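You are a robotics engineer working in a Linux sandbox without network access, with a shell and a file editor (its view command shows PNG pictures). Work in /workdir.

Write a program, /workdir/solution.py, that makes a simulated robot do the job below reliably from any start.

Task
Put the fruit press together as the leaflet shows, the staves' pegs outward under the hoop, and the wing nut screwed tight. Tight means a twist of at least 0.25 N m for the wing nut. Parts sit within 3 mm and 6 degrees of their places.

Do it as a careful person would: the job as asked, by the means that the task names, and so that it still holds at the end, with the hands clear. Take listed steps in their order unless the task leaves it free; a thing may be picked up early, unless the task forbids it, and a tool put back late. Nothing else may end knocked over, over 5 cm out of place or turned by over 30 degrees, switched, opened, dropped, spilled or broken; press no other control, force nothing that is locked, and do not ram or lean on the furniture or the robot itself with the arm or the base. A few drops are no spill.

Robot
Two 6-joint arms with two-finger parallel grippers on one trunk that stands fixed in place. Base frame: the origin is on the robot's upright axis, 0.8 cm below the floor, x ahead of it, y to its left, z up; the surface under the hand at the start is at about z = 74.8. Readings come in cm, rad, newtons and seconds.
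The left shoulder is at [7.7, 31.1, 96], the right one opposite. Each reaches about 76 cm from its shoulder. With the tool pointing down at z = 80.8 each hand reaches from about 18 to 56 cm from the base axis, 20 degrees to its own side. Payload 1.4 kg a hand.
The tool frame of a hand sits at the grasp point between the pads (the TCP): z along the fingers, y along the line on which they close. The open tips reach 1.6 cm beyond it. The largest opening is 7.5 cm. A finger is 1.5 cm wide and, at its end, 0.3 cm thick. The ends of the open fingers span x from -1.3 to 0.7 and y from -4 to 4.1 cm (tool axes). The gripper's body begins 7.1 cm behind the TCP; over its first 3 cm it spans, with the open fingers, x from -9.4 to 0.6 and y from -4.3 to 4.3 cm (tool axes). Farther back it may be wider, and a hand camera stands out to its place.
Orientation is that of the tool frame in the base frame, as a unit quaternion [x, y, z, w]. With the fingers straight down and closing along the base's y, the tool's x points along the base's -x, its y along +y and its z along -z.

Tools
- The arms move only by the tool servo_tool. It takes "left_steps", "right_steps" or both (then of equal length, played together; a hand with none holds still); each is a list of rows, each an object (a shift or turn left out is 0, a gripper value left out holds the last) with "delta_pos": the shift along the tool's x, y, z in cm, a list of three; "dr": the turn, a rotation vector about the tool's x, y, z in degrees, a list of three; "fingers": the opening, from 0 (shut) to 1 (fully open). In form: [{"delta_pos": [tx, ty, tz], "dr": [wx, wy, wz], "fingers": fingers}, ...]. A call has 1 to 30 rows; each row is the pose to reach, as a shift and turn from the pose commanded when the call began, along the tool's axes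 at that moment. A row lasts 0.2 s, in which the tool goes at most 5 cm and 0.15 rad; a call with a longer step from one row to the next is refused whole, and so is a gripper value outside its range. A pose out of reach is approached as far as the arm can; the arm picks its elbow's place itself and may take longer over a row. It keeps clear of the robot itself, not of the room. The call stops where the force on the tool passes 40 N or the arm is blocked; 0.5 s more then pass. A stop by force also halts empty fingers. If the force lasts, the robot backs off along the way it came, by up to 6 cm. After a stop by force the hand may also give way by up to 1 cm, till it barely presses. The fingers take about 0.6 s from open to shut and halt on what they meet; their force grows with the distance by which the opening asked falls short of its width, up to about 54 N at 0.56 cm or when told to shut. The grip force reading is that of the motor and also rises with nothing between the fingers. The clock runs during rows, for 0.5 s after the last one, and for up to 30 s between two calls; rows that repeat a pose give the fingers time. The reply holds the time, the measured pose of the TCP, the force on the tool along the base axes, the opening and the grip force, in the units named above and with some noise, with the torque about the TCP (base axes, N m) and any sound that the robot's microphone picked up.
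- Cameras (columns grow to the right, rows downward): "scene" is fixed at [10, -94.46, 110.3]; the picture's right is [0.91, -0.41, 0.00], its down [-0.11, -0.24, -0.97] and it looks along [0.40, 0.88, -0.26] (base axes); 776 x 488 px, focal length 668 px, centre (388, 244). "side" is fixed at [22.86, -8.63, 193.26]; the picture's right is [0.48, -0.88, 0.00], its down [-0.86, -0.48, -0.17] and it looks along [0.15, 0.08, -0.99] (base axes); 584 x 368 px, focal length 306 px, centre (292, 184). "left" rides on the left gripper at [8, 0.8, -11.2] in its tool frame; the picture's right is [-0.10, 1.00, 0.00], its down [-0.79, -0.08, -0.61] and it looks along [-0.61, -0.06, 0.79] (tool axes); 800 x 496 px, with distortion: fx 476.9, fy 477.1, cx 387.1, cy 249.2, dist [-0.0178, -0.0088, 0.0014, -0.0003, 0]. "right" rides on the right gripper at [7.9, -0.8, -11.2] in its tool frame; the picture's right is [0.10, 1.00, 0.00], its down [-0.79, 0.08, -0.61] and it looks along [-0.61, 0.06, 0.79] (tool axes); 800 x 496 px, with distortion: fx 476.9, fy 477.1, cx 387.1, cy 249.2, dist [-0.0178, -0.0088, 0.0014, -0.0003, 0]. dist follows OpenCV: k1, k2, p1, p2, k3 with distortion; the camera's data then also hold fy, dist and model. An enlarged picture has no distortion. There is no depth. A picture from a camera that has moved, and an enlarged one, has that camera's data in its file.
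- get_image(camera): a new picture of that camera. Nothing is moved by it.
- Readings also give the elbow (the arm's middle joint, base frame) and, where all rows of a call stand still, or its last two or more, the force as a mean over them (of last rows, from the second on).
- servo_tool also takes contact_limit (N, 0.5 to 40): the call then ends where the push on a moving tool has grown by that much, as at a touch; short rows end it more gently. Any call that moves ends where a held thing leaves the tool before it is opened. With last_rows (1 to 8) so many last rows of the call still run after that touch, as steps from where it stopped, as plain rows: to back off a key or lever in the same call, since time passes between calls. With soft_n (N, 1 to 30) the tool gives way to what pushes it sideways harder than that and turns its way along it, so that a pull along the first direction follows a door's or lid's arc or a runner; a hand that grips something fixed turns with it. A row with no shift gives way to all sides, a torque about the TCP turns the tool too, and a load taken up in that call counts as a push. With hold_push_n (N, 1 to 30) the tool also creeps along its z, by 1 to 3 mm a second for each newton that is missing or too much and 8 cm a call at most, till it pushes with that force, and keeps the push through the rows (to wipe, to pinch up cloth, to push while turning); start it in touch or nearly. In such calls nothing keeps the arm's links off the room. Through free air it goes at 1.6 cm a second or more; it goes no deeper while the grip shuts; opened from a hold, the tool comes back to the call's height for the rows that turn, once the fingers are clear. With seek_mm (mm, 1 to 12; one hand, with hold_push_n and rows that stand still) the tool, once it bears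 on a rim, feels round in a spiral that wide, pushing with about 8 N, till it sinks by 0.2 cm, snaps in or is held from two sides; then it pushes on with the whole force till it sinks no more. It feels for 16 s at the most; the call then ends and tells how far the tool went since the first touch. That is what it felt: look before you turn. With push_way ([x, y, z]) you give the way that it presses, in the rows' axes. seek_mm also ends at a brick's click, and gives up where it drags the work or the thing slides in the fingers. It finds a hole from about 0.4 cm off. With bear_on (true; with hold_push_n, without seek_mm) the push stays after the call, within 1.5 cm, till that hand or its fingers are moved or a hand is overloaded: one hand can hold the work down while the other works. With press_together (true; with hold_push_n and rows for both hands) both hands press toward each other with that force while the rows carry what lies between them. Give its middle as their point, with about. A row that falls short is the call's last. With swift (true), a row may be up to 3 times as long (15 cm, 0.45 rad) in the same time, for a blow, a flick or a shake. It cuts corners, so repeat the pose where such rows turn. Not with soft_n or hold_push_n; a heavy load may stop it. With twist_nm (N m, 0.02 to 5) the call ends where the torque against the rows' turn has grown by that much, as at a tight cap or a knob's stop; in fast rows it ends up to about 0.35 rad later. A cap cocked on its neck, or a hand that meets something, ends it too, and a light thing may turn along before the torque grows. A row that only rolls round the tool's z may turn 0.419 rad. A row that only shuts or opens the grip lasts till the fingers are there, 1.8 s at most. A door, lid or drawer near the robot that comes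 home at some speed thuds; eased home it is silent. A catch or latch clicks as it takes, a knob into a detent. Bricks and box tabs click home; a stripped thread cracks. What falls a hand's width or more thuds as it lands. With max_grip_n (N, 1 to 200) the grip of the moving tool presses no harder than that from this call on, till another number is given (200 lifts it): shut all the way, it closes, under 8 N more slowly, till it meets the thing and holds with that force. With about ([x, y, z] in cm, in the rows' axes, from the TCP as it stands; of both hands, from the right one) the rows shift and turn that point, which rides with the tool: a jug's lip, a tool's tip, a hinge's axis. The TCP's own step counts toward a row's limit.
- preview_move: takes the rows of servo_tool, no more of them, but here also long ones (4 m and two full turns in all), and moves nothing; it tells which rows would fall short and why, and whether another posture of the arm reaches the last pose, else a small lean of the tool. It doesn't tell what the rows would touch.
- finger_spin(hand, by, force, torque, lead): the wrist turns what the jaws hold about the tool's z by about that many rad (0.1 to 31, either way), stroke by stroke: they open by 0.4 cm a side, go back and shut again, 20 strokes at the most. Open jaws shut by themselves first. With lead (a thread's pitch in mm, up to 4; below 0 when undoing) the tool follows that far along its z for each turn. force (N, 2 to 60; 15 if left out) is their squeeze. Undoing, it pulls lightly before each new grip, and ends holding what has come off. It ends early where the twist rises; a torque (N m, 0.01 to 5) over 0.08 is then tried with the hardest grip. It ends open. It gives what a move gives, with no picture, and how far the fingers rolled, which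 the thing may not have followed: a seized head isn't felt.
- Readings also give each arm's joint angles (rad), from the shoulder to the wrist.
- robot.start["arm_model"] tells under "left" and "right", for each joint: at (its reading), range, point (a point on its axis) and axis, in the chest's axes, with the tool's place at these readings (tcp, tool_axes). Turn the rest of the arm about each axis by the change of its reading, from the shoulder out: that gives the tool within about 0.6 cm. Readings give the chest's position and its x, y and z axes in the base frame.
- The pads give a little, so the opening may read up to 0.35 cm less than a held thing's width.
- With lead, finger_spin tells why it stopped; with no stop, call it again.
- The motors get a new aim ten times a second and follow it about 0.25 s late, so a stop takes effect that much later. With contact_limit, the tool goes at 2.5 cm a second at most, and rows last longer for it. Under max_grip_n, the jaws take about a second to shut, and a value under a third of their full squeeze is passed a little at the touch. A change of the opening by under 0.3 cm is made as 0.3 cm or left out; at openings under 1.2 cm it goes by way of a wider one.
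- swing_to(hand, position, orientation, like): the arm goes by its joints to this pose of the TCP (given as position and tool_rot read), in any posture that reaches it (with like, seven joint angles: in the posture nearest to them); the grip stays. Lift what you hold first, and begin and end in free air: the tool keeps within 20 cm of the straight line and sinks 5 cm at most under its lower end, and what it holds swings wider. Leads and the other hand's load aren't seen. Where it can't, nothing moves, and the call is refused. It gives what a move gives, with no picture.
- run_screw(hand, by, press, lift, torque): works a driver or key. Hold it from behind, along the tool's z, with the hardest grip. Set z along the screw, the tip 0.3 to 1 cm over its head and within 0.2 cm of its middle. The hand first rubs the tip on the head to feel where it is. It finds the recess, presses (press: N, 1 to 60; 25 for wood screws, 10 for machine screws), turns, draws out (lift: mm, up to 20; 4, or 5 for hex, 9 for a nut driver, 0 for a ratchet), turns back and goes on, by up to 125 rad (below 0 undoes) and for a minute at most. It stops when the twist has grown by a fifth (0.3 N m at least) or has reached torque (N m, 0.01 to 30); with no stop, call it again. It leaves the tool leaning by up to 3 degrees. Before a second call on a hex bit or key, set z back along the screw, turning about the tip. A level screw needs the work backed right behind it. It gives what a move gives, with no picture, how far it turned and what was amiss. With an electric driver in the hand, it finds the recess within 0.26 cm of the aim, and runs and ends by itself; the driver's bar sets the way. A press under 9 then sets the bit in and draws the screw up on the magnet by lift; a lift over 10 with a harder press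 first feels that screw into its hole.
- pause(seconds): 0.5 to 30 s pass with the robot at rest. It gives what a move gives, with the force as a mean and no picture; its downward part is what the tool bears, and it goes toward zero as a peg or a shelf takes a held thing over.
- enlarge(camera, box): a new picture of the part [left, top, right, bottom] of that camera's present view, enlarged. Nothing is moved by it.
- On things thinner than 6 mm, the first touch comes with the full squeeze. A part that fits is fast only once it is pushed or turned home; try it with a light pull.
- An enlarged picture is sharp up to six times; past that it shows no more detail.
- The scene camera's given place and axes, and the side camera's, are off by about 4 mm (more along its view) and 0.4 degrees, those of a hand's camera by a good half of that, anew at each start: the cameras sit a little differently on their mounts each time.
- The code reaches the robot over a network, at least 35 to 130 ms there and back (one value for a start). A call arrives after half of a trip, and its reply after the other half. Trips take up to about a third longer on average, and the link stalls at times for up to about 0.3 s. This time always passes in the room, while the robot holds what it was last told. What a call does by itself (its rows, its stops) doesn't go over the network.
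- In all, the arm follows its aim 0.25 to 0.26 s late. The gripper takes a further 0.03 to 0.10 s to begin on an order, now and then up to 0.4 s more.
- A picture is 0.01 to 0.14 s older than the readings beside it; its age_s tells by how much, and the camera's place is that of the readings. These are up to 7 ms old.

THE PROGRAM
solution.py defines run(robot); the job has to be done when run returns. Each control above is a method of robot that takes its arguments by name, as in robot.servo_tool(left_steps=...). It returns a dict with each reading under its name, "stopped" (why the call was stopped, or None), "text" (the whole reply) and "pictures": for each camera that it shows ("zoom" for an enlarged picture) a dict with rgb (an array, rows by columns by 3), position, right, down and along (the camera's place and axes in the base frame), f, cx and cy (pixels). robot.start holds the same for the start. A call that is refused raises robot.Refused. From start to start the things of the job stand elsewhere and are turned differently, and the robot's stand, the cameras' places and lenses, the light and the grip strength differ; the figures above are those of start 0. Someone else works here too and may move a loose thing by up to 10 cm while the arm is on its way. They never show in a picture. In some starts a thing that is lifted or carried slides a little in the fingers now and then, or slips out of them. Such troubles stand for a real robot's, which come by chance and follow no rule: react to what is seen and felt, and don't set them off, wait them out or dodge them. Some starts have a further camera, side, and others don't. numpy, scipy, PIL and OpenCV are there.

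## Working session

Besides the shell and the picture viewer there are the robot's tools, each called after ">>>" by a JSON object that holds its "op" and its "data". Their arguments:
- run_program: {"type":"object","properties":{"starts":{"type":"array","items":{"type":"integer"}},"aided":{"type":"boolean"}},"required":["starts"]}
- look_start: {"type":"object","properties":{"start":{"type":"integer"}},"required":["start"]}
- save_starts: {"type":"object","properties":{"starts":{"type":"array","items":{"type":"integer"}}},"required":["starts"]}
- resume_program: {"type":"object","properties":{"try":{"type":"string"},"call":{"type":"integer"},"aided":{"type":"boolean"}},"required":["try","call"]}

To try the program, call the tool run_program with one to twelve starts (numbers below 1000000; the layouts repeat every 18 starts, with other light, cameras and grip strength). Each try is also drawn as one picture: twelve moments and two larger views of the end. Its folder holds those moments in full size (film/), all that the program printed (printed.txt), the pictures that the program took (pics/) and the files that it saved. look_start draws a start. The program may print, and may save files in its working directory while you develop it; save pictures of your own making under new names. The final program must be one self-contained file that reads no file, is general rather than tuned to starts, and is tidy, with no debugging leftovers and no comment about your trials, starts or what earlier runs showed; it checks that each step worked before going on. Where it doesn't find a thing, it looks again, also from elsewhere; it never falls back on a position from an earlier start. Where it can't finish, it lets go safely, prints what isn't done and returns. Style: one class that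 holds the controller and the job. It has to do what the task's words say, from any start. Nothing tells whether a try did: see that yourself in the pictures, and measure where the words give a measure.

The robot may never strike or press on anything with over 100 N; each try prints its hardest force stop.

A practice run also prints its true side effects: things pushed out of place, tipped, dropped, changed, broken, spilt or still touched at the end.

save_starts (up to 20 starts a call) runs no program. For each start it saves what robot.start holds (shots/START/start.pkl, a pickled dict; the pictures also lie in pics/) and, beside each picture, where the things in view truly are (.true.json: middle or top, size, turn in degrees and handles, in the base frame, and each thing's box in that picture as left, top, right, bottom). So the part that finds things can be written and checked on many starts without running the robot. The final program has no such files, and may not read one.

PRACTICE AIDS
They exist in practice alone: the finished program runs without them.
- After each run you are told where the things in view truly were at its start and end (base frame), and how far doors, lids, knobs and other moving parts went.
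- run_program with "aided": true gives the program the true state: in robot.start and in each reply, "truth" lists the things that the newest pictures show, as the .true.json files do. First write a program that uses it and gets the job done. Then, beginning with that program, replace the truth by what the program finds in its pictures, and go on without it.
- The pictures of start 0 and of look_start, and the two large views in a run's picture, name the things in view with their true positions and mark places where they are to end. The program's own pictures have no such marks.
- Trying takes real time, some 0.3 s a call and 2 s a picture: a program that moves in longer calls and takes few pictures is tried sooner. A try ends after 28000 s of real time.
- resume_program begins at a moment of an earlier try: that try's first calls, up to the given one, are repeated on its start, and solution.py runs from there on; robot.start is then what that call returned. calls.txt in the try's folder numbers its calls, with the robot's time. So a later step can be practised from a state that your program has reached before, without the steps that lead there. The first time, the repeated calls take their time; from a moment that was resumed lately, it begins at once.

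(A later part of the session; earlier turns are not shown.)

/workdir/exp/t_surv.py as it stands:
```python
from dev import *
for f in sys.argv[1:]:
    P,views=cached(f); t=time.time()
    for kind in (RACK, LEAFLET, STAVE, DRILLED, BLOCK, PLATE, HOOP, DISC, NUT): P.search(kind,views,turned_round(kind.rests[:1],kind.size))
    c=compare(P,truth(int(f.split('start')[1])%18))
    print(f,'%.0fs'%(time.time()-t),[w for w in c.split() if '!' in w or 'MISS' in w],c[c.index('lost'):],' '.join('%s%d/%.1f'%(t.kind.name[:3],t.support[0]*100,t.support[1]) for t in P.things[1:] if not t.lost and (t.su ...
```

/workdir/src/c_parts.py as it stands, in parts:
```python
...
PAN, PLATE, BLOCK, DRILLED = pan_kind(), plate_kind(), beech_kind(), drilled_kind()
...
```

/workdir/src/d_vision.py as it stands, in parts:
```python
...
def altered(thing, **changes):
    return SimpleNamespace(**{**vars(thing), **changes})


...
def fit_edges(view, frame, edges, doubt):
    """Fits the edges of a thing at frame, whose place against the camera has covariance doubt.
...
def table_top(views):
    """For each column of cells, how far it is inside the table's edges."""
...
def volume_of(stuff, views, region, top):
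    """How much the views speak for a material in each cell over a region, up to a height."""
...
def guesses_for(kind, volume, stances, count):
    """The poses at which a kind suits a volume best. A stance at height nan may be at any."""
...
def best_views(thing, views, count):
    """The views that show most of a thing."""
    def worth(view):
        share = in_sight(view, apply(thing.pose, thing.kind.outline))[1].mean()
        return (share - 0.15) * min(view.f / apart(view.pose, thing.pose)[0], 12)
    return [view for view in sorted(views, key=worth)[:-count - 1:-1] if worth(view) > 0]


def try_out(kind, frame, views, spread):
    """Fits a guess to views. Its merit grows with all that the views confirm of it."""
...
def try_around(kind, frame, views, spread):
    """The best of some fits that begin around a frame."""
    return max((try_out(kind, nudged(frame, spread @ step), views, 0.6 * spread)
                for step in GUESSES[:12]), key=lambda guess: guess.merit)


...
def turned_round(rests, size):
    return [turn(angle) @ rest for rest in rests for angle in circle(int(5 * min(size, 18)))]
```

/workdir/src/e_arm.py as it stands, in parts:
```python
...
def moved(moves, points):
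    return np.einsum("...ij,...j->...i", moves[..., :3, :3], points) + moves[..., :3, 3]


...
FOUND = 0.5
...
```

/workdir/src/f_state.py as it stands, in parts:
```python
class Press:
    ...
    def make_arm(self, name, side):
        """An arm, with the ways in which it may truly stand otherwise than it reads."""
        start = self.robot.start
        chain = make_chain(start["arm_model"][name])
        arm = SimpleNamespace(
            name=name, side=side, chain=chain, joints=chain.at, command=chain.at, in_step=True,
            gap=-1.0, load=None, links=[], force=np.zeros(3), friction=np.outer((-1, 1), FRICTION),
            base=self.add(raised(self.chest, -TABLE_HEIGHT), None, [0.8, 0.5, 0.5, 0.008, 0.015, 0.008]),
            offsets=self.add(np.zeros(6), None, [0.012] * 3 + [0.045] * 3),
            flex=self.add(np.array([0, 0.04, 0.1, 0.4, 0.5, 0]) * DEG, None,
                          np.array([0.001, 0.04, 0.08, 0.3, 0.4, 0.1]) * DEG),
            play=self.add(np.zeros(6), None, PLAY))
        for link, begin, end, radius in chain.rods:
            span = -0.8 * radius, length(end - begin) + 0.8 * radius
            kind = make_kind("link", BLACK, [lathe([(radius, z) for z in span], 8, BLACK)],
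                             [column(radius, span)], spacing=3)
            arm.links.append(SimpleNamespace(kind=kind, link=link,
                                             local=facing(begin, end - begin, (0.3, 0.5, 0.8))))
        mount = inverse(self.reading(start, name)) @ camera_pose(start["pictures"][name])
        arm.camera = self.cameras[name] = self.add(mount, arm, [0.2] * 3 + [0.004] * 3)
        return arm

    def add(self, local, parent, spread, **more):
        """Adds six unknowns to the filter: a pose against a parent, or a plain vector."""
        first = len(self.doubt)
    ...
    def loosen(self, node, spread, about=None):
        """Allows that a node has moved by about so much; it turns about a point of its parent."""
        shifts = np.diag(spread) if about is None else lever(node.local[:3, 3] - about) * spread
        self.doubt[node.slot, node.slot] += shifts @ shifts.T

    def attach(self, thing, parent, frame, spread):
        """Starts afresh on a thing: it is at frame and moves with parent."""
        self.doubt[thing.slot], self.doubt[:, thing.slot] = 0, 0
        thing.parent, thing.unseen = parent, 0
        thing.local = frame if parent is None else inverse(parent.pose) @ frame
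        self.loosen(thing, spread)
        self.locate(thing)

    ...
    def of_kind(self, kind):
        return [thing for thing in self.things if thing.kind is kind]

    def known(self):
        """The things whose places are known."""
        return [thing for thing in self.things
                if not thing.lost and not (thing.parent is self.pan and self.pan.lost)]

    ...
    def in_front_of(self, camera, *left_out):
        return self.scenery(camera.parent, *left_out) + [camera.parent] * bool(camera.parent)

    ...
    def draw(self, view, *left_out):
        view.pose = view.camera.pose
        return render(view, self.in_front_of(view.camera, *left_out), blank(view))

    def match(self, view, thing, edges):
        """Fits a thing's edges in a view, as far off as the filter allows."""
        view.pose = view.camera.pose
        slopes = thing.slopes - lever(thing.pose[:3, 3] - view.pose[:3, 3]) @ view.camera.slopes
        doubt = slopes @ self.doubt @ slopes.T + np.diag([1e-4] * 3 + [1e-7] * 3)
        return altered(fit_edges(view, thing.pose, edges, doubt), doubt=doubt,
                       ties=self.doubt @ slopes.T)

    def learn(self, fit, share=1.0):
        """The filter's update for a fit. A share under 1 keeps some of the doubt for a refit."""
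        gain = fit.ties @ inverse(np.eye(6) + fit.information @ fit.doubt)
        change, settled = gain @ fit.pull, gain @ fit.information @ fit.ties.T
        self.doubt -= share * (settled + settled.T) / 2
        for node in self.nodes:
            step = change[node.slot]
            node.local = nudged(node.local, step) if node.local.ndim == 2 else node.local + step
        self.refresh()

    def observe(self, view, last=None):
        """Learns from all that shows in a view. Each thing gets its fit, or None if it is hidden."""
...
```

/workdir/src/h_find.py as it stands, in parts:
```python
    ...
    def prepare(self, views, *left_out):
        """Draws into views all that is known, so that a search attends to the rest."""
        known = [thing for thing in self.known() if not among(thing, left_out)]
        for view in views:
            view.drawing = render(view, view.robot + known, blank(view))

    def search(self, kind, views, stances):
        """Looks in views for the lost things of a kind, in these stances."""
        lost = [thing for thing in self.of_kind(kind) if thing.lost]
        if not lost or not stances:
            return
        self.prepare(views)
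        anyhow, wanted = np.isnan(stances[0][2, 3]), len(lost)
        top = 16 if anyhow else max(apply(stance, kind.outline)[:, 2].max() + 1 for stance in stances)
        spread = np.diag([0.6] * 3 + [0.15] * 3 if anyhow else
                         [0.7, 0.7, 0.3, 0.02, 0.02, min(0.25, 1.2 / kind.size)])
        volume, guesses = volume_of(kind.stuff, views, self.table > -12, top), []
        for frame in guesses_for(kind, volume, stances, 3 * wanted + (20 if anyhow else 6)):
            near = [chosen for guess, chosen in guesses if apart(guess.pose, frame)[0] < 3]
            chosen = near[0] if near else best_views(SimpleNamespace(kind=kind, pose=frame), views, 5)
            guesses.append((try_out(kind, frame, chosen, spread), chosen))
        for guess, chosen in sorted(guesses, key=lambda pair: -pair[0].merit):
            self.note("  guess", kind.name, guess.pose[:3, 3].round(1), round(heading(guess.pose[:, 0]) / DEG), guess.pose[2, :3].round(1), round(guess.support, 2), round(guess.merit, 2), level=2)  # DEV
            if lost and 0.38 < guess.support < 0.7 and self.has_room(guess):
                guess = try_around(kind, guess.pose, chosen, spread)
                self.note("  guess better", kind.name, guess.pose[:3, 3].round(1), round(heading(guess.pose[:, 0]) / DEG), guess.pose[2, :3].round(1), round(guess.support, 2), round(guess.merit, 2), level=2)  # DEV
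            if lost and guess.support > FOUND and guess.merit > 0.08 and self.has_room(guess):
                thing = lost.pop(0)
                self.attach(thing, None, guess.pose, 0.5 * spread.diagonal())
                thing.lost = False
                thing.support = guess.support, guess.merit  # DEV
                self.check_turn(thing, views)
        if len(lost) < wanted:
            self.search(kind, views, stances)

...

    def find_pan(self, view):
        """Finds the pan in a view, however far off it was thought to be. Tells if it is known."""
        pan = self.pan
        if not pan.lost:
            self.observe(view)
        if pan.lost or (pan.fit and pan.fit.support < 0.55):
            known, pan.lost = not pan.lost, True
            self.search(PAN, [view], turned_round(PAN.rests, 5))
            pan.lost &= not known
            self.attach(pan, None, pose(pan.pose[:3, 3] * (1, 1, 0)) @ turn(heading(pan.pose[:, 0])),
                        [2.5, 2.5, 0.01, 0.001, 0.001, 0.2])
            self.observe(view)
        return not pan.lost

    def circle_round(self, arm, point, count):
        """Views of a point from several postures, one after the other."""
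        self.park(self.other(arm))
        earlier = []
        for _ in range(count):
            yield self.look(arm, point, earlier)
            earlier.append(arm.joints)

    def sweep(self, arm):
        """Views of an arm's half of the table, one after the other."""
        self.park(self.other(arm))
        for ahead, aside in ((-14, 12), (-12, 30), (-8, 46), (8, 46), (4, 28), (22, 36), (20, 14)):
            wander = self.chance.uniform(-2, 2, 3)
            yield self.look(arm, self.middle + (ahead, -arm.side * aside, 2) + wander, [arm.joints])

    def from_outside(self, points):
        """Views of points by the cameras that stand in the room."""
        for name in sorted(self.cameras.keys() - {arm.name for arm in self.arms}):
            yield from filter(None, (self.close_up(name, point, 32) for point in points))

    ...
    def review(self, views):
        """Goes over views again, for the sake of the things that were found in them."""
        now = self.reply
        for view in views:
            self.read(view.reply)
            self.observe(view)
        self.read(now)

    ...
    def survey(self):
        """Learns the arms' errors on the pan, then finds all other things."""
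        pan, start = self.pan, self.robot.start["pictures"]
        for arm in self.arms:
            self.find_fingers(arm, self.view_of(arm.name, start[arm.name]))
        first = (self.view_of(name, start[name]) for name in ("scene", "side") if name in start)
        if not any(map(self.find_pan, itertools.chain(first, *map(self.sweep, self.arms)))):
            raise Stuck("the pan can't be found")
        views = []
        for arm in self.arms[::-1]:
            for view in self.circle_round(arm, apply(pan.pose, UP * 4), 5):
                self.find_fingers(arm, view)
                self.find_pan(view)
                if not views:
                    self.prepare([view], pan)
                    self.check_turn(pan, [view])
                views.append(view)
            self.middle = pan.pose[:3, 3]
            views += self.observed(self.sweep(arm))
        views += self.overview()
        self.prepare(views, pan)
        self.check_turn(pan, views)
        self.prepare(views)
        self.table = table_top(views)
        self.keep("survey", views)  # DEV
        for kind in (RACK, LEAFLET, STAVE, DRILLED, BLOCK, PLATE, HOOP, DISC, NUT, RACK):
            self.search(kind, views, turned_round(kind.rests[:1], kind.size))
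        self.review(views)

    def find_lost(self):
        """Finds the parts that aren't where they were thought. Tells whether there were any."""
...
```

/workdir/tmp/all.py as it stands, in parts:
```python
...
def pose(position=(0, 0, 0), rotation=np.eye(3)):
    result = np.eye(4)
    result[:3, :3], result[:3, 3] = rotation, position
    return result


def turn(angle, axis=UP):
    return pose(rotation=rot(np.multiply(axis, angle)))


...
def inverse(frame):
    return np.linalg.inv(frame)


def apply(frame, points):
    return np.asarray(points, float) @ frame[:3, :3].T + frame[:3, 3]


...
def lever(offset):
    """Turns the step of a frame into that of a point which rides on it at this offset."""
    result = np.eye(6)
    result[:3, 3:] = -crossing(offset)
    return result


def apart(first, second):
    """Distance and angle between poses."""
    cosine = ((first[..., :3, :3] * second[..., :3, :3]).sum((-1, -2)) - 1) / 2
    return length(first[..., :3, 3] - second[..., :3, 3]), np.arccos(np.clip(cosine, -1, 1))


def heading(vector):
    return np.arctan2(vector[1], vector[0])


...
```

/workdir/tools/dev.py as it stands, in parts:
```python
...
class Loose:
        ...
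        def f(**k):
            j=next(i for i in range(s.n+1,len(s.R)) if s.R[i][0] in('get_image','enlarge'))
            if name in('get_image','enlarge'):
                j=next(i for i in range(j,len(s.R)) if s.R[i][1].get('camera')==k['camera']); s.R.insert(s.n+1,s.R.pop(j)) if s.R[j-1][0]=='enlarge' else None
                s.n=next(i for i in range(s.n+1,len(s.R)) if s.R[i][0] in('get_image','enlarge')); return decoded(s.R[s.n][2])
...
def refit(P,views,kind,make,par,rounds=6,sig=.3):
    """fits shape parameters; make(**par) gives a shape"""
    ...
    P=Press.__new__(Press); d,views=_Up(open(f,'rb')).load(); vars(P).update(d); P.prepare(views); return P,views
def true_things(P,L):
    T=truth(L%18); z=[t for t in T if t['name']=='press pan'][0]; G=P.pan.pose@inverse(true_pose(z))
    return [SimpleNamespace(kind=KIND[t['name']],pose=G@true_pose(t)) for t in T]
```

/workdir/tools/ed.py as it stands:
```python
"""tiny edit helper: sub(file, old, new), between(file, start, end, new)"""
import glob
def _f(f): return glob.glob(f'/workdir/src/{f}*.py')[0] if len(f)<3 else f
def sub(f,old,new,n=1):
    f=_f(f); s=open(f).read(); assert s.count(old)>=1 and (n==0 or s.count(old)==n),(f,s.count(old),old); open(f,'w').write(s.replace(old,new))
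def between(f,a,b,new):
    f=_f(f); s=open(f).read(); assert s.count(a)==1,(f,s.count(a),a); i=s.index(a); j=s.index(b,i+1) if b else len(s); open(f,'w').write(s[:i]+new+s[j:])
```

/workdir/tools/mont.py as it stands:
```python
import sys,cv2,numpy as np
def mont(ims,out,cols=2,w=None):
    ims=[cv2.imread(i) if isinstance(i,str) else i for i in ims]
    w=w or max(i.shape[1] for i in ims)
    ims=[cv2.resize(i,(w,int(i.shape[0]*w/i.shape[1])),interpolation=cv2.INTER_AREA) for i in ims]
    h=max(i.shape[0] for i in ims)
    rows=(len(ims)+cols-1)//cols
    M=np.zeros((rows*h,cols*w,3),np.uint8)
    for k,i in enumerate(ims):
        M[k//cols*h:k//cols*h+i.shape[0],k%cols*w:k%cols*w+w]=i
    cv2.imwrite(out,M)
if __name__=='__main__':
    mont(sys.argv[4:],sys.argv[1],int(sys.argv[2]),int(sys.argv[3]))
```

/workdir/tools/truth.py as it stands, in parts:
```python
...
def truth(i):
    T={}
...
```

View /workdir/tmp/b.jpg

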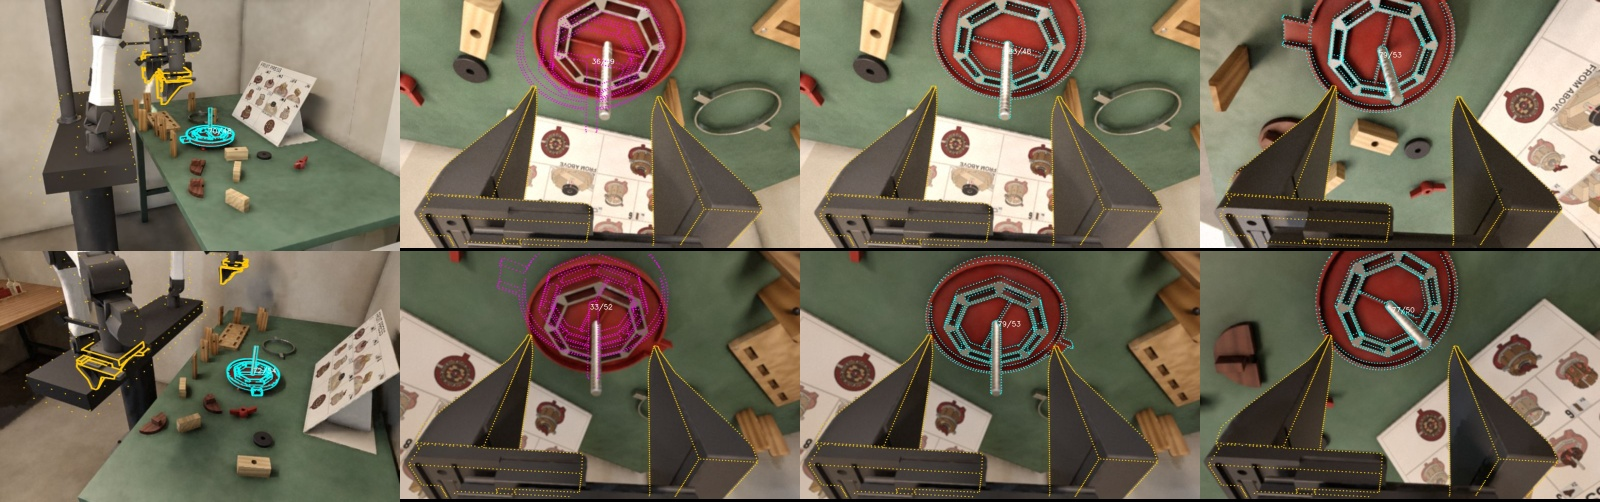

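```bash
cd /workdir && cat > tmp/e.py <<'E'
from ed import *
between('f','    def match(','    def learn(','''    def against(self, thing, camera):
        """The doubt about a thing's pose against a camera, and how it is tied to the unknowns."""
        slopes = thing.slopes - lever(thing.pose[:3, 3] - camera.pose[:3, 3]) @ camera.slopes
        return slopes @ self.doubt @ slopes.T + np.diag([1e-4] * 3 + [1e-7] * 3), self.doubt @ slopes.T

    def match(self, view, thing, edges):
        """Fits a thing's edges in a view, as far off as the filter allows."""
        view.pose = view.camera.pose
        doubt, ties = self.against(thing, view.camera)
        return altered(fit_edges(view, thing.pose, edges, doubt), doubt=doubt, ties=ties)

''')
sub('f','''        camera = self.cameras[name]
        robot = [altered(body) for body in self.in_front_of(camera, *self.things)]
        return altered(view, camera=camera, pose=camera.pose, robot=robot,
                       table=self.table_tones[name], reply=self.reply)
''','''        return self.posed(altered(view, camera=self.cameras[name], table=self.table_tones[name],
                                  reply=self.reply))

    def posed(self, view):
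        """Notes in a view where its camera and the robot's links are."""
        view.pose = view.camera.pose
        view.robot = [altered(body) for body in self.in_front_of(view.camera, *self.things)]
        return view
''')
sub('f','''        view.pose = view.camera.pose
        self.note("   fits"''','''        self.posed(view)
        self.note("   fits"''')
between('h','    def search(','        for guess, chosen in sorted(','''    def guesses(self, kind, views, stances, spread, count):
        """Likely poses of a kind in prepared views, the best first, each with the views it is in."""
        top = np.nanmin([np.max([apply(stance, kind.outline)[:, 2] for stance in stances]) + 1, 16])
        volume, guesses = volume_of(kind.stuff, views, self.table > -12, top), []
        for frame in guesses_for(kind, volume, stances, count):
            near = [chosen for guess, chosen in guesses if apart(guess.pose, frame)[0] < 3]
            chosen = near[0] if near else best_views(SimpleNamespace(kind=kind, pose=frame), views, 5)
            guesses.append((try_out(kind, frame, chosen, spread), chosen))
        return sorted(guesses, key=lambda pair: -pair[0].merit)

    def search(self, kind, views, stances):
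        """Looks in views for the lost things of a kind, in these stances."""
        lost = [thing for thing in self.of_kind(kind) if thing.lost]
        if not lost or not stances:
            return
        self.prepare(views)
        anyhow, wanted = np.isnan(stances[0][2, 3]), len(lost)
        spread = np.diag([0.6] * 3 + [0.15] * 3 if anyhow else
                         [0.7, 0.7, 0.3, 0.02, 0.02, min(0.25, 1.2 / kind.size)])
''')
sub('h','for guess, chosen in sorted(guesses, key=lambda pair: -pair[0].merit):','for guess, chosen in self.guesses(kind, views, stances, spread, 3 * wanted + 6 + 14 * anyhow):')
between('h','    def find_pan(','    def circle_round(','''    def find_pan(self, view):
        """Finds the pan in a view, however far off it was thought to be. Tells if it is known."""
        pan = self.pan
        self.observe(view)
        if not pan.lost and (not pan.fit or pan.fit.support > 0.65):
            return True
        self.prepare([view], pan)
        spread = np.diag([1, 1, 0.7, 0.05, 0.05, 0.25])
        guesses = [try_around(PAN, guess.pose, [view], spread)
                   for guess, _ in self.guesses(PAN, [view], turned_round(PAN.rests, 5), spread, 9)[:2]]
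        guess = max(guesses, key=lambda guess: guess.merit, default=None)
        self.note("  pan guess", guess and (guess.pose[:3, 3].round(1), round(guess.support, 2)), pan.pose[:3, 3].round(1))  # DEV
        if guess and guess.support > FOUND:
            if pan.lost:
                self.attach(pan, None, pose(guess.pose[:3, 3] * (1, 1, 0)), [3, 3, 0.01, 0.001, 0.001, 0])
                pan.lost = False
            self.take_over(view, guess.pose)
            self.observe(view)
        return not pan.lost

    def take_over(self, view, frame):
        """Learns that a view shows the pan at frame: the camera is off, or the pan has been moved."""
        pan, rough = self.pan, np.diag([4.0] * 3 + [0] * 3)
        step = np.r_[frame[:3, 3] - pan.pose[:3, 3], 0, 0, 0]
        if step @ np.linalg.solve(np.eye(6) + rough @ self.against(pan, view.camera)[0], rough @ step) > 12:
            self.loosen(pan, [5, 5, 0, 0, 0, 0])
        pan.local = pan.local @ turn((heading((inverse(pan.pose) @ frame)[:, 0]) + np.pi / 8)
                                     % (np.pi / 4) - np.pi / 8)
        self.loosen(pan, [0, 0, 0, 0, 0, 0.15])
        doubt, ties = self.against(pan, view.camera)
        self.learn(SimpleNamespace(information=rough, pull=rough @ step, doubt=doubt, ties=ties))

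''')
sub('f','''    def learn(self, fit, share=1.0):
        """The filter's update for a fit. A share under 1 keeps some of the doubt for a refit."""''','''    def learn(self, fit):
        """The filter's update for a fit."""''')
sub('f','self.doubt -= share * (settled','self.doubt -= (settled')
sub('h','''        self.prepare(views)
        self.table = table_top(views)''','''        self.review(views)
        self.prepare(views)
        self.table = table_top(views)''')
sub('tools/dev.py','''def true_things(P,L):''','''def end_truth(folder):
    import re
    L=int(folder.split('start')[1]); T=[dict(t) for t in truth(L%18)]
    if L==49: [t for t in T if t['name']=='press pan'][0]['centre']=np.add([t for t in T if t['name']=='press pan'][0]['centre'],(-2.5,-5.4,0))
    return T
def true_things(P,L):''')
sub('exp/t_surv.py',"truth(int(f.split('start')[1])%18)","end_truth(f)")
E
./py tmp/e.py; rm tmp/sv_*; ls -d runs/0*start{7,12,30}; (timeout 570 ./py exp/t_surv.py 022_start{41,49,36,38,39,44,45} 018_start24 > tmp/o1.txt 2>&1 &  timeout 570 ./py exp/t_surv.py 022_start{51,47,50,52,53} 018_start19 019_start{4,10} > tmp/o2.txt 2>&1; wait); cat tmp/o1.txt tmp/o2.txt | sed 's/np.float64//; s/array//'
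```

```text
runs/008_start7
  pan guess (([50. , -7.2, -0.9]), (0.7)) [0. 0. 0.]
  pan guess (([47.4, -6.2, -0.7]), (0.79)) [50.1 -7.2 -0. ]
  pan guess (([47.5, -6.3, -1.7]), (0.77)) [48.8 -7.9 -0. ]
022_start41 24s [] lost:[] rac69/0.3 sta64/0.4
  pan guess (([51.6,  8.5,  0.8]), (0.69)) [0. 0. 0.]
  pan guess (([49.7,  9.1, -1.1]), (0.85)) [51.5  8.4  0. ]
  pan guess (([48.8,  3.4,  0.1]), (0.9)) [51.2  9.   0. ]
022_start49 18s [] lost:[] rac70/0.3 sta60/0.9
  pan guess (([45.6,  0.2,  0. ]), (0.69)) [0. 0. 0.]
  pan guess (([45.3, -1.2,  0.1]), (0.67)) [45.3 -1.2  0. ]
022_start36 20s [] lost:[] rac66/0.3
  pan guess (([ 45.8, -11.4,  -1. ]), (0.72)) [0. 0. 0.]
022_start38 21s [] lost:[] rac62/0.2 hoo62/0.9 sta72/0.6 sta54/0.2
  pan guess (([48.9,  5. , -0.7]), (0.75)) [0. 0. 0.]
  pan guess (([47.7,  3.5, -1.6]), (0.87)) [48.9  5.  -0. ]
022_start39 19s [] lost:[] rac70/0.3
  pan guess (([47.1,  0.9, -1.1]), (0.68)) [0. 0. 0.]
022_start44 24s [] lost:[] rac57/0.2 hoo67/1.1 win59/0.6 sta67/1.4
  pan guess (([49. , -8. , -1.1]), (0.69)) [0. 0. 0.]
  pan guess (([46.5, -7.9, -2. ]), (0.81)) [49.  -7.8 -0. ]
022_start45 19s [] lost:[] rac71/0.3
  pan guess (([35.5,  2.7, -0.2]), (0.67)) [0. 0. 0.]
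  pan guess (([34.6, -0.4, -0.1]), (0.86)) [35.3  2.4 -0. ]
018_start24 18s [] lost:[] rac81/0.4
  pan guess (([54.1, -0.9, -0.8]), (0.72)) [0. 0. 0.]
  pan guess (([56. ,  0.7,  0.9]), (0.81)) [54.1 -1.2 -0. ]
  pan guess (([53.8, -0.4, -2.3]), (0.82)) [53.5 -1.6  0. ]
022_start51 21s [] lost:[] rac75/0.3 hal67/0.6 sta65/1.0 sta67/0.9 sta66/0.8 sta76/0.7 sta75/0.3
  pan guess (([47.7, -6. , -0.9]), (0.72)) [0. 0. 0.]
022_start47 19s ['7.1/96!!!'] lost:['stave'] rac80/0.4 lea67/0.7
  pan guess (([40.7,  4.3, -1.9]), (0.76)) [0. 0. 0.]
022_start50 20s [] lost:[] rac65/0.3 hoo66/1.0
  pan guess (([52.6, -5.9, -0.5]), (0.71)) [0. 0. 0.]
022_start52 22s ['0.3/165!!!'] lost:['rack'] sta65/1.1 sta60/0.7 sta56/0.7 sta58/0.6
  pan guess (([48.9, 15.4, -0.5]), (0.7)) [0. 0. 0.]
022_start53 18s ['7.5/176!!!'] lost:[] rac83/0.4
  pan guess (([53.9, -9.4, -1.7]), (0.7)) [0. 0. 0.]
018_start19 18s [] lost:[] rac82/0.3
  pan guess (([40.9, -3.8, -0.1]), (0.76)) [0. 0. 0.]
  pan guess (([39.3, -6.9, -0.9]), (0.87)) [40.4 -4.7 -0. ]
019_start4 25s [] lost:[] rac68/0.3 sta59/0.9
  pan guess (([34.5, -3.1, -0.5]), (0.71)) [0. 0. 0.]
  pan guess (([33.9, -4. ,  0. ]), (0.58)) [33.8 -4.  -0. ]
019_start10 24s [] lost:[] rac67/0.3 lea74/0.6 sta62/0.9 sta63/0.8ls: cannot access 'runs/0*start12': No such file or directory
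ls: cannot access 'runs/0*start30': No such file or directory
```

```bash
cd /workdir && wc -l src/*.py && cat src/a_head.py src/b_mesh.py src/c_parts.py
```

```text
   116 src/a_head.py
    95 src/b_mesh.py
   155 src/c_parts.py
   359 src/d_vision.py
   263 src/e_arm.py
   219 src/f_state.py
   181 src/g_motion.py
   197 src/h_find.py
   102 src/i_plan.py
   227 src/j_hands.py
   258 src/k_job.py
     3 src/z_run.py
  2175 total
"""Assembles the fruit press as its leaflet shows.

Lengths are in cm and angles in rad. Poses are 4 x 4 matrices in the base frame, lifted so that
the table top is at z = 0. The parts are known by their shapes, whose edges are fitted to the
pictures; one Kalman filter keeps track of the parts, the cameras and the errors of the arms.
"""
import itertools
from types import SimpleNamespace

import cv2
import numpy as np
from scipy import ndimage
from scipy.spatial import ConvexHull
from scipy.spatial.transform import Rotation

X, Y, UP = np.eye(3)
DEG = np.pi / 180


# ---------------------------------------------------------------- poses

def length(vectors):
    return np.sqrt(np.einsum("...i,...i", vectors, vectors))


def unit(vectors):
    vectors = np.asarray(vectors, float)
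    return vectors / (length(vectors)[..., None] + 1e-12)


def crossing(vector):
    """The matrix that takes the cross product with a vector."""
    x, y, z = vector
    return np.array([[0, -z, y], [z, 0, -x], [-y, x, 0]])


def rot(vector):
    return cv2.Rodrigues(np.array(vector, float))[0]


def rotvec(matrix):
    return Rotation.from_matrix(matrix).as_rotvec()


def pose(position=(0, 0, 0), rotation=np.eye(3)):
    result = np.eye(4)
    result[:3, :3], result[:3, 3] = rotation, position
    return result


def turn(angle, axis=UP):
    return pose(rotation=rot(np.multiply(axis, angle)))


def facing(position, z, y):
    """The pose with this z axis whose y axis is nearest to y."""
    x = unit(np.cross(y, z))
    return pose(position, np.c_[x, np.cross(unit(z), x), unit(z)])


def inverse(frame):
    return np.linalg.inv(frame)


def apply(frame, points):
    return np.asarray(points, float) @ frame[:3, :3].T + frame[:3, 3]


def raised(frame, height):
    return pose(UP * height) @ frame


def nudged(frame, step):
    """The frame shifted by step[:3] and turned about its own origin by step[3:]."""
    return pose(frame[:3, 3] + step[:3], rot(step[3:]) @ frame[:3, :3])


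def difference(frame, origin):
    """The step that nudges origin onto frame."""
    return np.r_[frame[:3, 3] - origin[:3, 3], rotvec(frame[:3, :3] @ origin[:3, :3].T)]


def lever(offset):
    """Turns the step of a frame into that of a point which rides on it at this offset."""
    result = np.eye(6)
    result[:3, 3:] = -crossing(offset)
    return result


def apart(first, second):
    """Distance and angle between poses."""
    cosine = ((first[..., :3, :3] * second[..., :3, :3]).sum((-1, -2)) - 1) / 2
    return length(first[..., :3, 3] - second[..., :3, 3]), np.arccos(np.clip(cosine, -1, 1))


def heading(vector):
    return np.arctan2(vector[1], vector[0])


def circle(count):
    return np.arange(count) * 2 * np.pi / count


def level(angle):
    return np.array([np.cos(angle), np.sin(angle), 0])


def spread_out(points, gap):
    """Indices of some of the points, such that none is farther than gap from a chosen one."""
    chosen, distances = [], np.full(len(points), np.inf)
    while distances.max() > gap:
        chosen.append(distances.argmax())
        distances = np.minimum(distances, length(points - points[chosen[-1]]))
    return np.array(chosen)


# ---------------------------------------------------------------- shapes

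TABLE, RED, STEEL, MIRROR, BAND, PEG, OAK, BEECH, DARKWOOD, BLACK, PAPER = range(11)


def loft(rings, stuff, closed=False, top=None):
    """A solid through a row of outlines: its corners, faces and the faces' materials."""
    rings = np.asarray(rings, float)
    count, size = rings.shape[:2]
    index = np.arange(count * size).reshape(count, size)
    faces = [[index[i, j], index[i, (j + 1) % size],
              index[(i + 1) % count, (j + 1) % size], index[(i + 1) % count, j]]
             for i in range(count if closed else count - 1) for j in range(size)]
    if not closed:
        faces += [list(index[0, ::-1]), list(index[-1])]
    corners = rings.reshape(-1, 3)
    if sum(area_vector(corners[face]) @ corners[face[0]] for face in faces) < 0:
        faces = [face[::-1] for face in faces]
    stuffs = [stuff] * (len(faces) - 1) + [stuff if top is None else top]
    return corners, faces, stuffs


def area_vector(outline):
    return np.cross(outline, np.roll(outline, -1, axis=0)).sum(0) / 2


def prism(outline, low, high, stuff, top=None):
    return loft([[(x, y, z) for x, y in outline] for z in (low, high)], stuff, top=top)


def box(xs, ys, zs, stuff, top=None):
    outline = [(xs[0], ys[0]), (xs[1], ys[0]), (xs[1], ys[1]), (xs[0], ys[1])]
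    return prism(outline, *zs, stuff, top)


def lathe(profile, sides, stuff, hollow=False):
    angles = np.arange(sides) * 2 * np.pi / sides
    return loft([[(r * np.cos(a), r * np.sin(a), z) for a in angles] for r, z in profile],
                stuff, closed=hollow)


def placed(frame, solid):
    return (apply(frame, solid[0]),) + solid[1:]


def make_shape(solids, spacing=0.25):
    """Joins solids into a mesh, with points along its edges for the fitting."""
    corners, faces, stuffs = [], [], []
    for points, polygons, materials in solids:
        faces += [np.array(polygon) + len(corners) for polygon in polygons]
        corners += list(points)
        stuffs += materials
    corners = np.array(corners)
    normals = unit([area_vector(corners[face]) for face in faces])
    sides = {}
    for k, face in enumerate(faces):
        for a, b in zip(face, np.roll(face, -1)):
            sides.setdefault((min(a, b), max(a, b)), []).append(k)
    ends, sides = corners[np.array(list(sides))], np.array(list(sides.values()))
    spans = ends[:, 1] - ends[:, 0]
    counts = np.round(np.linalg.norm(spans, axis=1) / spacing).astype(int)
    edge = np.repeat(np.arange(len(ends)), counts)
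    along = np.concatenate([(np.arange(n) + 0.5) / max(n, 1) for n in counts])
    return SimpleNamespace(
        corners=corners, faces=faces, normals=normals, stuffs=np.array(stuffs),
        anchors=corners[[face[0] for face in faces]],
        points=ends[edge, 0] + along[:, None] * spans[edge],
        ends=ends, edge=edge, along=along,  # DEV
        ways=unit(spans)[edge], sides=normals[sides[edge]])


def block(xs, ys, zs, rounding=0, wall=np.inf):
    """An obstacle: a box whose upright edges may be rounded and which may be hollow."""
    spans = np.array([xs, ys, zs], float)
    return np.r_[spans.mean(1), np.ptp(spans, axis=1) / 2, rounding, wall]


def column(radius, zs, wall=np.inf):
    return block((-radius, radius), (-radius, radius), zs, radius, wall)


def distance_to(blocks, points):
    """Signed distance from points to the nearest of some obstacles."""
    nearest = np.inf
    for *box_, rounding, wall in blocks:
        x, y, z = np.moveaxis(np.abs(points - box_[:3]) - box_[3:] + (rounding, rounding, 0), -1, 0)
        flat = corner_distance(x, y) - rounding
        nearest = np.minimum(nearest, corner_distance(np.maximum(flat, -flat - wall), z))
    return nearest


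def corner_distance(a, b):
    return np.where((a > 0) & (b > 0), np.sqrt(a * a + b * b), np.maximum(a, b))


# ---------------------------------------------------------------- the things on the table

def both(size):
    return -size, size


def rectangle(x, y, z):
    return [(x, y, z), (-x, y, z), (-x, -y, z), (x, -y, z)]


def rest_poses(shape, twins):
    """The ways in which a shape can lie on the table, upright first; its origin is its middle."""
    planes, rests = ConvexHull(shape.corners).equations, []
    for plane in sorted(planes, key=lambda plane: (plane[2] > -0.9999, -plane[3])):
        up, height = -plane[:3], -plane[3]
        steady = (planes[:, :3] @ (-up * height) + planes[:, 3]).max() < 1e-6
        if steady and all(rest[2, :3] @ twin[:3, :3] @ up < 0.97 for rest in rests for twin in twins):
            rests.append(raised(inverse(facing((0, 0, 0), up, Y if abs(up[1]) < 0.7 else X)), height))
    return rests


def grips_for(pinches, twins):
    """All ways to hold a part: the tool's pose in its axes, the jaws' gap and a cost."""
    jaws = {}
    for (point, axis, gap, cost), twin, sign in itertools.product(pinches, twins, (-1, 1)):
        frame = twin @ facing(point, X if axis is UP else -UP, sign * axis)
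        jaws[tuple(frame[:3, 1::2].round(3).flat)] = frame, gap, cost
    slants = [turn(angle, Y) @ pose(-PAD) for angle in circle(36)]
    tools = np.array([frame @ slant for frame, _, _ in jaws.values() for slant in slants])
    gaps, costs = (np.repeat([jaw[k] for jaw in jaws.values()], len(slants)) for k in (1, 2))
    return SimpleNamespace(tools=tools, gaps=gaps, costs=costs)


def make_kind(name, stuff, solids, blocks, pinches=(), twins=(), mass=0.0, spacing=0.25):
    """A kind of thing. A pinch is a point, the way that the jaws close, their gap and a cost."""
    shape, twins = make_shape(solids, spacing), np.array([np.eye(4), *twins])
    some = spread_out(shape.points, 3 * spacing)
    return SimpleNamespace(
        name=name, stuff=stuff, shape=shape, blocks=blocks, twins=twins, mass=mass,
        grips=grips_for(pinches, twins[:4]),
        rests=rest_poses(shape, twins) if mass else [np.eye(4)], size=length(shape.corners).max(),
        outline=shape.points[some], outward=unit(shape.sides[some].sum(1)))


PAD = np.array([-0.35, 0, 0.75])
FLIPS = [turn(np.pi, axis) for axis in (X, Y, UP)]
FLOOR, SLOT_TOP, SPINDLE_TOP, PITCH = 3.0, 4.4, 15.0, 0.175
PLATE_MIDDLE = np.array([0, 2.3, 0.95])


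def pan_kind():
    solids = [lathe([(9.36, 2.52), (9.6, 4.16), (9.22, 4.16), (9.1, FLOOR)], 64, RED),
              lathe([(0.6, FLOOR), (0.6, 14.82), (0.48, 14.94)], 16, STEEL),
              box(both(4.56), both(0.1), (FLOOR, 3.94), RED),
              box(both(1.65), (-12.15, -9.3), (2.52, 2.88), RED)]
    solids += [box((k * 1.36, k * 1.65), (-12.15, -9.3), (2.88, 3.91), RED) for k in (-1, 1)]
    corner = [(4.98, 1.92), (6.69, 1.92), (6.69, 2.77), (6.09, 3.37), (4.88, 2.16)]
    socket = [box(xs, both(1.92), (FLOOR, 4.35), MIRROR, STEEL) for xs in ((4.98, 5.31), (6.36, 6.69))]
    socket.append(prism(corner, FLOOR, 4.35, MIRROR, STEEL))
    solids += [placed(turn(angle), solid) for angle in circle(8) for solid in socket]
    blocks = [column(9.6, (0, FLOOR)), column(9.6, (0, 4.2), 0.4), column(7, (0, SLOT_TOP), 2),
              column(0.6, (0, SPINDLE_TOP)), block(both(1.65), (-12.2, -9.4), (2.5, 4))]
    pinches = [(5.5 * UP, level(angle), 1.2, 0) for angle in circle(24)[:12]]
    return make_kind("pan", RED, solids, blocks, pinches, spacing=0.4)


def plate_kind():
    outline = [4.87 * level(angle)[:2] for angle in np.linspace(0.051, np.pi - 0.051, 25)]
    outline += [(-0.74, 0.25), (-0.74, 0.73), (0.74, 0.73), (0.74, 0.25)]
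    handle = both(0.67), (1.36, 4.24), (1.37, 3.54)
    solids = [prism(outline, 0.03, 1.37, DARKWOOD), box(*handle, DARKWOOD)]
    blocks = [block(both(x), (0.25, y), (0, 1.4)) for x, y in ((4.8, 2.2), (4, 3.7), (2.6, 4.8))]
    blocks = np.array(blocks + [block(*handle)]) - np.r_[PLATE_MIDDLE, np.zeros(5)]
    pinches = [((0, 0.7, 2), X, 1.4, 0), ((0, 1.4, 2), X, 1.4, 0.3), ((0, 0.5, 2), Y, 2.9, 1)]
    return make_kind("half plate", DARKWOOD, [placed(pose(-PLATE_MIDDLE), s) for s in solids],
                     blocks, pinches, mass=0.04)


def beech_kind():
    pinches = [((0, 2.3, 1.3), X, 2.2, 0), ((0, 0, 1.3), X, 2.2, 0), ((0, 0, 1.1), Y, 7, 4),
               ((0.3, 0, 0), UP, 4, 0), ((0.3, 2.3, 0), UP, 4, 0.5)]
    return make_kind("beech block", BEECH, [box(both(1.07), both(3.46), both(1.94), BEECH)],
                     [block(both(1.1), both(3.5), both(2))], pinches, FLIPS, 0.045)


def drilled_kind():
    half = [0.68 * level(angle)[:2] for angle in np.linspace(np.pi / 2, -np.pi / 2, 11)]
    half += [(0, -1.68), (3.97, -1.68), (3.97, 1.68), (0, 1.68)]
    solids = [placed(turn(angle), prism(half, -1.75, 1.75, BEECH)) for angle in circle(2)]
    pinches = [((0, 0, 0.6), Y, 3.4, 0), ((2.8, 0, 0.6), Y, 3.4, 1), ((1.8, 0.5, 0), UP, 3.6, 0)]
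    return make_kind("drilled block", BEECH, solids, [block(both(4), both(1.7), both(1.8))],
                     pinches, FLIPS, 0.065)


def stave_kind():
    solids = [loft([rectangle(1.89, 0.5, -4.96), rectangle(1.89, 0.5, 4.37),
                    rectangle(1.65, 0.29, 4.92)], OAK),
              placed(pose((0, 0, 1.73), rot(X * np.pi / 2)),
                     lathe([(0.33, 0.5), (0.33, 1.32)], 12, PEG))]
    blocks = [block(both(1.9), both(0.5), both(5)), block(both(0.33), (-1.35, 0), (1.4, 2.1))]
    pinches = [((0, 0, 3.5), Y, 1, 0), ((0, 0, 3.5), X, 3.8, 1.5), ((0, 0, 0), X, 3.8, 1.5)]
    pinches += [((0, y, 1), X, 3.8, 2) for y in both(0.7)]
    return make_kind("stave", OAK, solids, blocks, pinches, mass=0.03)


def hoop_kind():
    lugs = [((k * 6.9, k * 9.57), both(0.68), both(0.76)) for k in (-1, 1)]
    solids = [lathe([(6.68, -0.78), (7.04, -0.78), (7.04, 0.78), (6.68, 0.78)], 64, BAND, True)]
    solids += [box(*lug, BAND, STEEL) for lug in lugs]
    blocks = [column(7.04, both(0.8), 0.36)] + [block(*lug) for lug in lugs]
    pinches = [((8.4, 0, z), Y, 1.4, 2 * z) for z in (0.25, 0.6)]
    pinches += [(6.86 * level(angle) + 0.6 * UP, level(angle), 0.4, 5)
                for angle in np.array([45, 90, 135]) * DEG]
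    return make_kind("hoop", BAND, solids, blocks, pinches, FLIPS, 0.2, 0.35)


def disc_kind():
    profile = [(0.64, -0.56), (2.69, -0.56), (2.69, 0.45), (2.59, 0.55), (0.64, 0.55)]
    twins = [turn(angle) @ flip for angle in circle(24) for flip in (np.eye(4), FLIPS[0])]
    return make_kind("disc", BLACK, [lathe(profile, 36, BLACK, True)], [column(2.7, both(0.6))],
                     [((0, 0, z), Y, 5.4, z) for z in (0.45, 0.75)], twins[1:], 0.19, 0.2)


def nut_kind():
    wing = loft([[(x, -y, low), (x, y, low), (x, y, low + 1.5), (x, -y, low + 1.5)]
                 for x, y, low in ((1.2, 0.59, -0.9), (4.37, 0.43, -0.11))], RED)
    hub = lathe([(0.63, -1.47), (1.41, -1.47), (1.41, 0.7), (1.3, 0.86), (0.63, 0.86)], 24, RED, True)
    blocks = [column(1.4, (-1.5, 0.9)), block(both(4.4), both(0.55), (-0.9, 1.4))]
    pinches = [((0, 0, -0.1), level(flat * DEG), 2.8, cost) for flat, cost in ((67.5, 0), (112.5, 0.8))]
    return make_kind("wing nut", RED, [hub, wing, placed(FLIPS[2], wing)], blocks,
                     pinches, FLIPS[2:], 0.12, 0.2)


def rack_kind():
    ys, zs = [-5.49, -4.09, -2.91, 2.91, 4.09, 5.49], (0, 1.32)
    xs = [-13] + [6.2 * k + x for k in (-1.5, -0.5, 0.5, 1.5) for x in both(1.98)] + [13]
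    solids = [box(both(13), ys[i:i + 2], zs, BEECH) for i in (0, 2, 4)]
    solids += [box(xs[j:j + 2], ys[i:i + 2], zs, BEECH) for i in (1, 3) for j in range(0, 10, 2)]
    solids.append(box(both(12), both(4.5), (0, 0.4), BEECH))
    return make_kind("rack", BEECH, solids, [block(both(13), both(5.5), (0, 1.4))], spacing=0.6)


def leaflet_kind():
    """The leaflet's board, with its origin in the middle of its lower edge."""
    board = both(21), (0, 30), (-0.4, 0)
    kind = make_kind("leaflet", PAPER, [box(*board, PAPER)], [block(*board[:2], (-20, 0))], spacing=1)
    kind.rests = [raised(turn(60 * DEG, X), 0.4)]
    return kind


PAN, PLATE, BLOCK, DRILLED = pan_kind(), plate_kind(), beech_kind(), drilled_kind()
STAVE, HOOP, DISC, NUT = stave_kind(), hoop_kind(), disc_kind(), nut_kind()
RACK, LEAFLET = rack_kind(), leaflet_kind()
```

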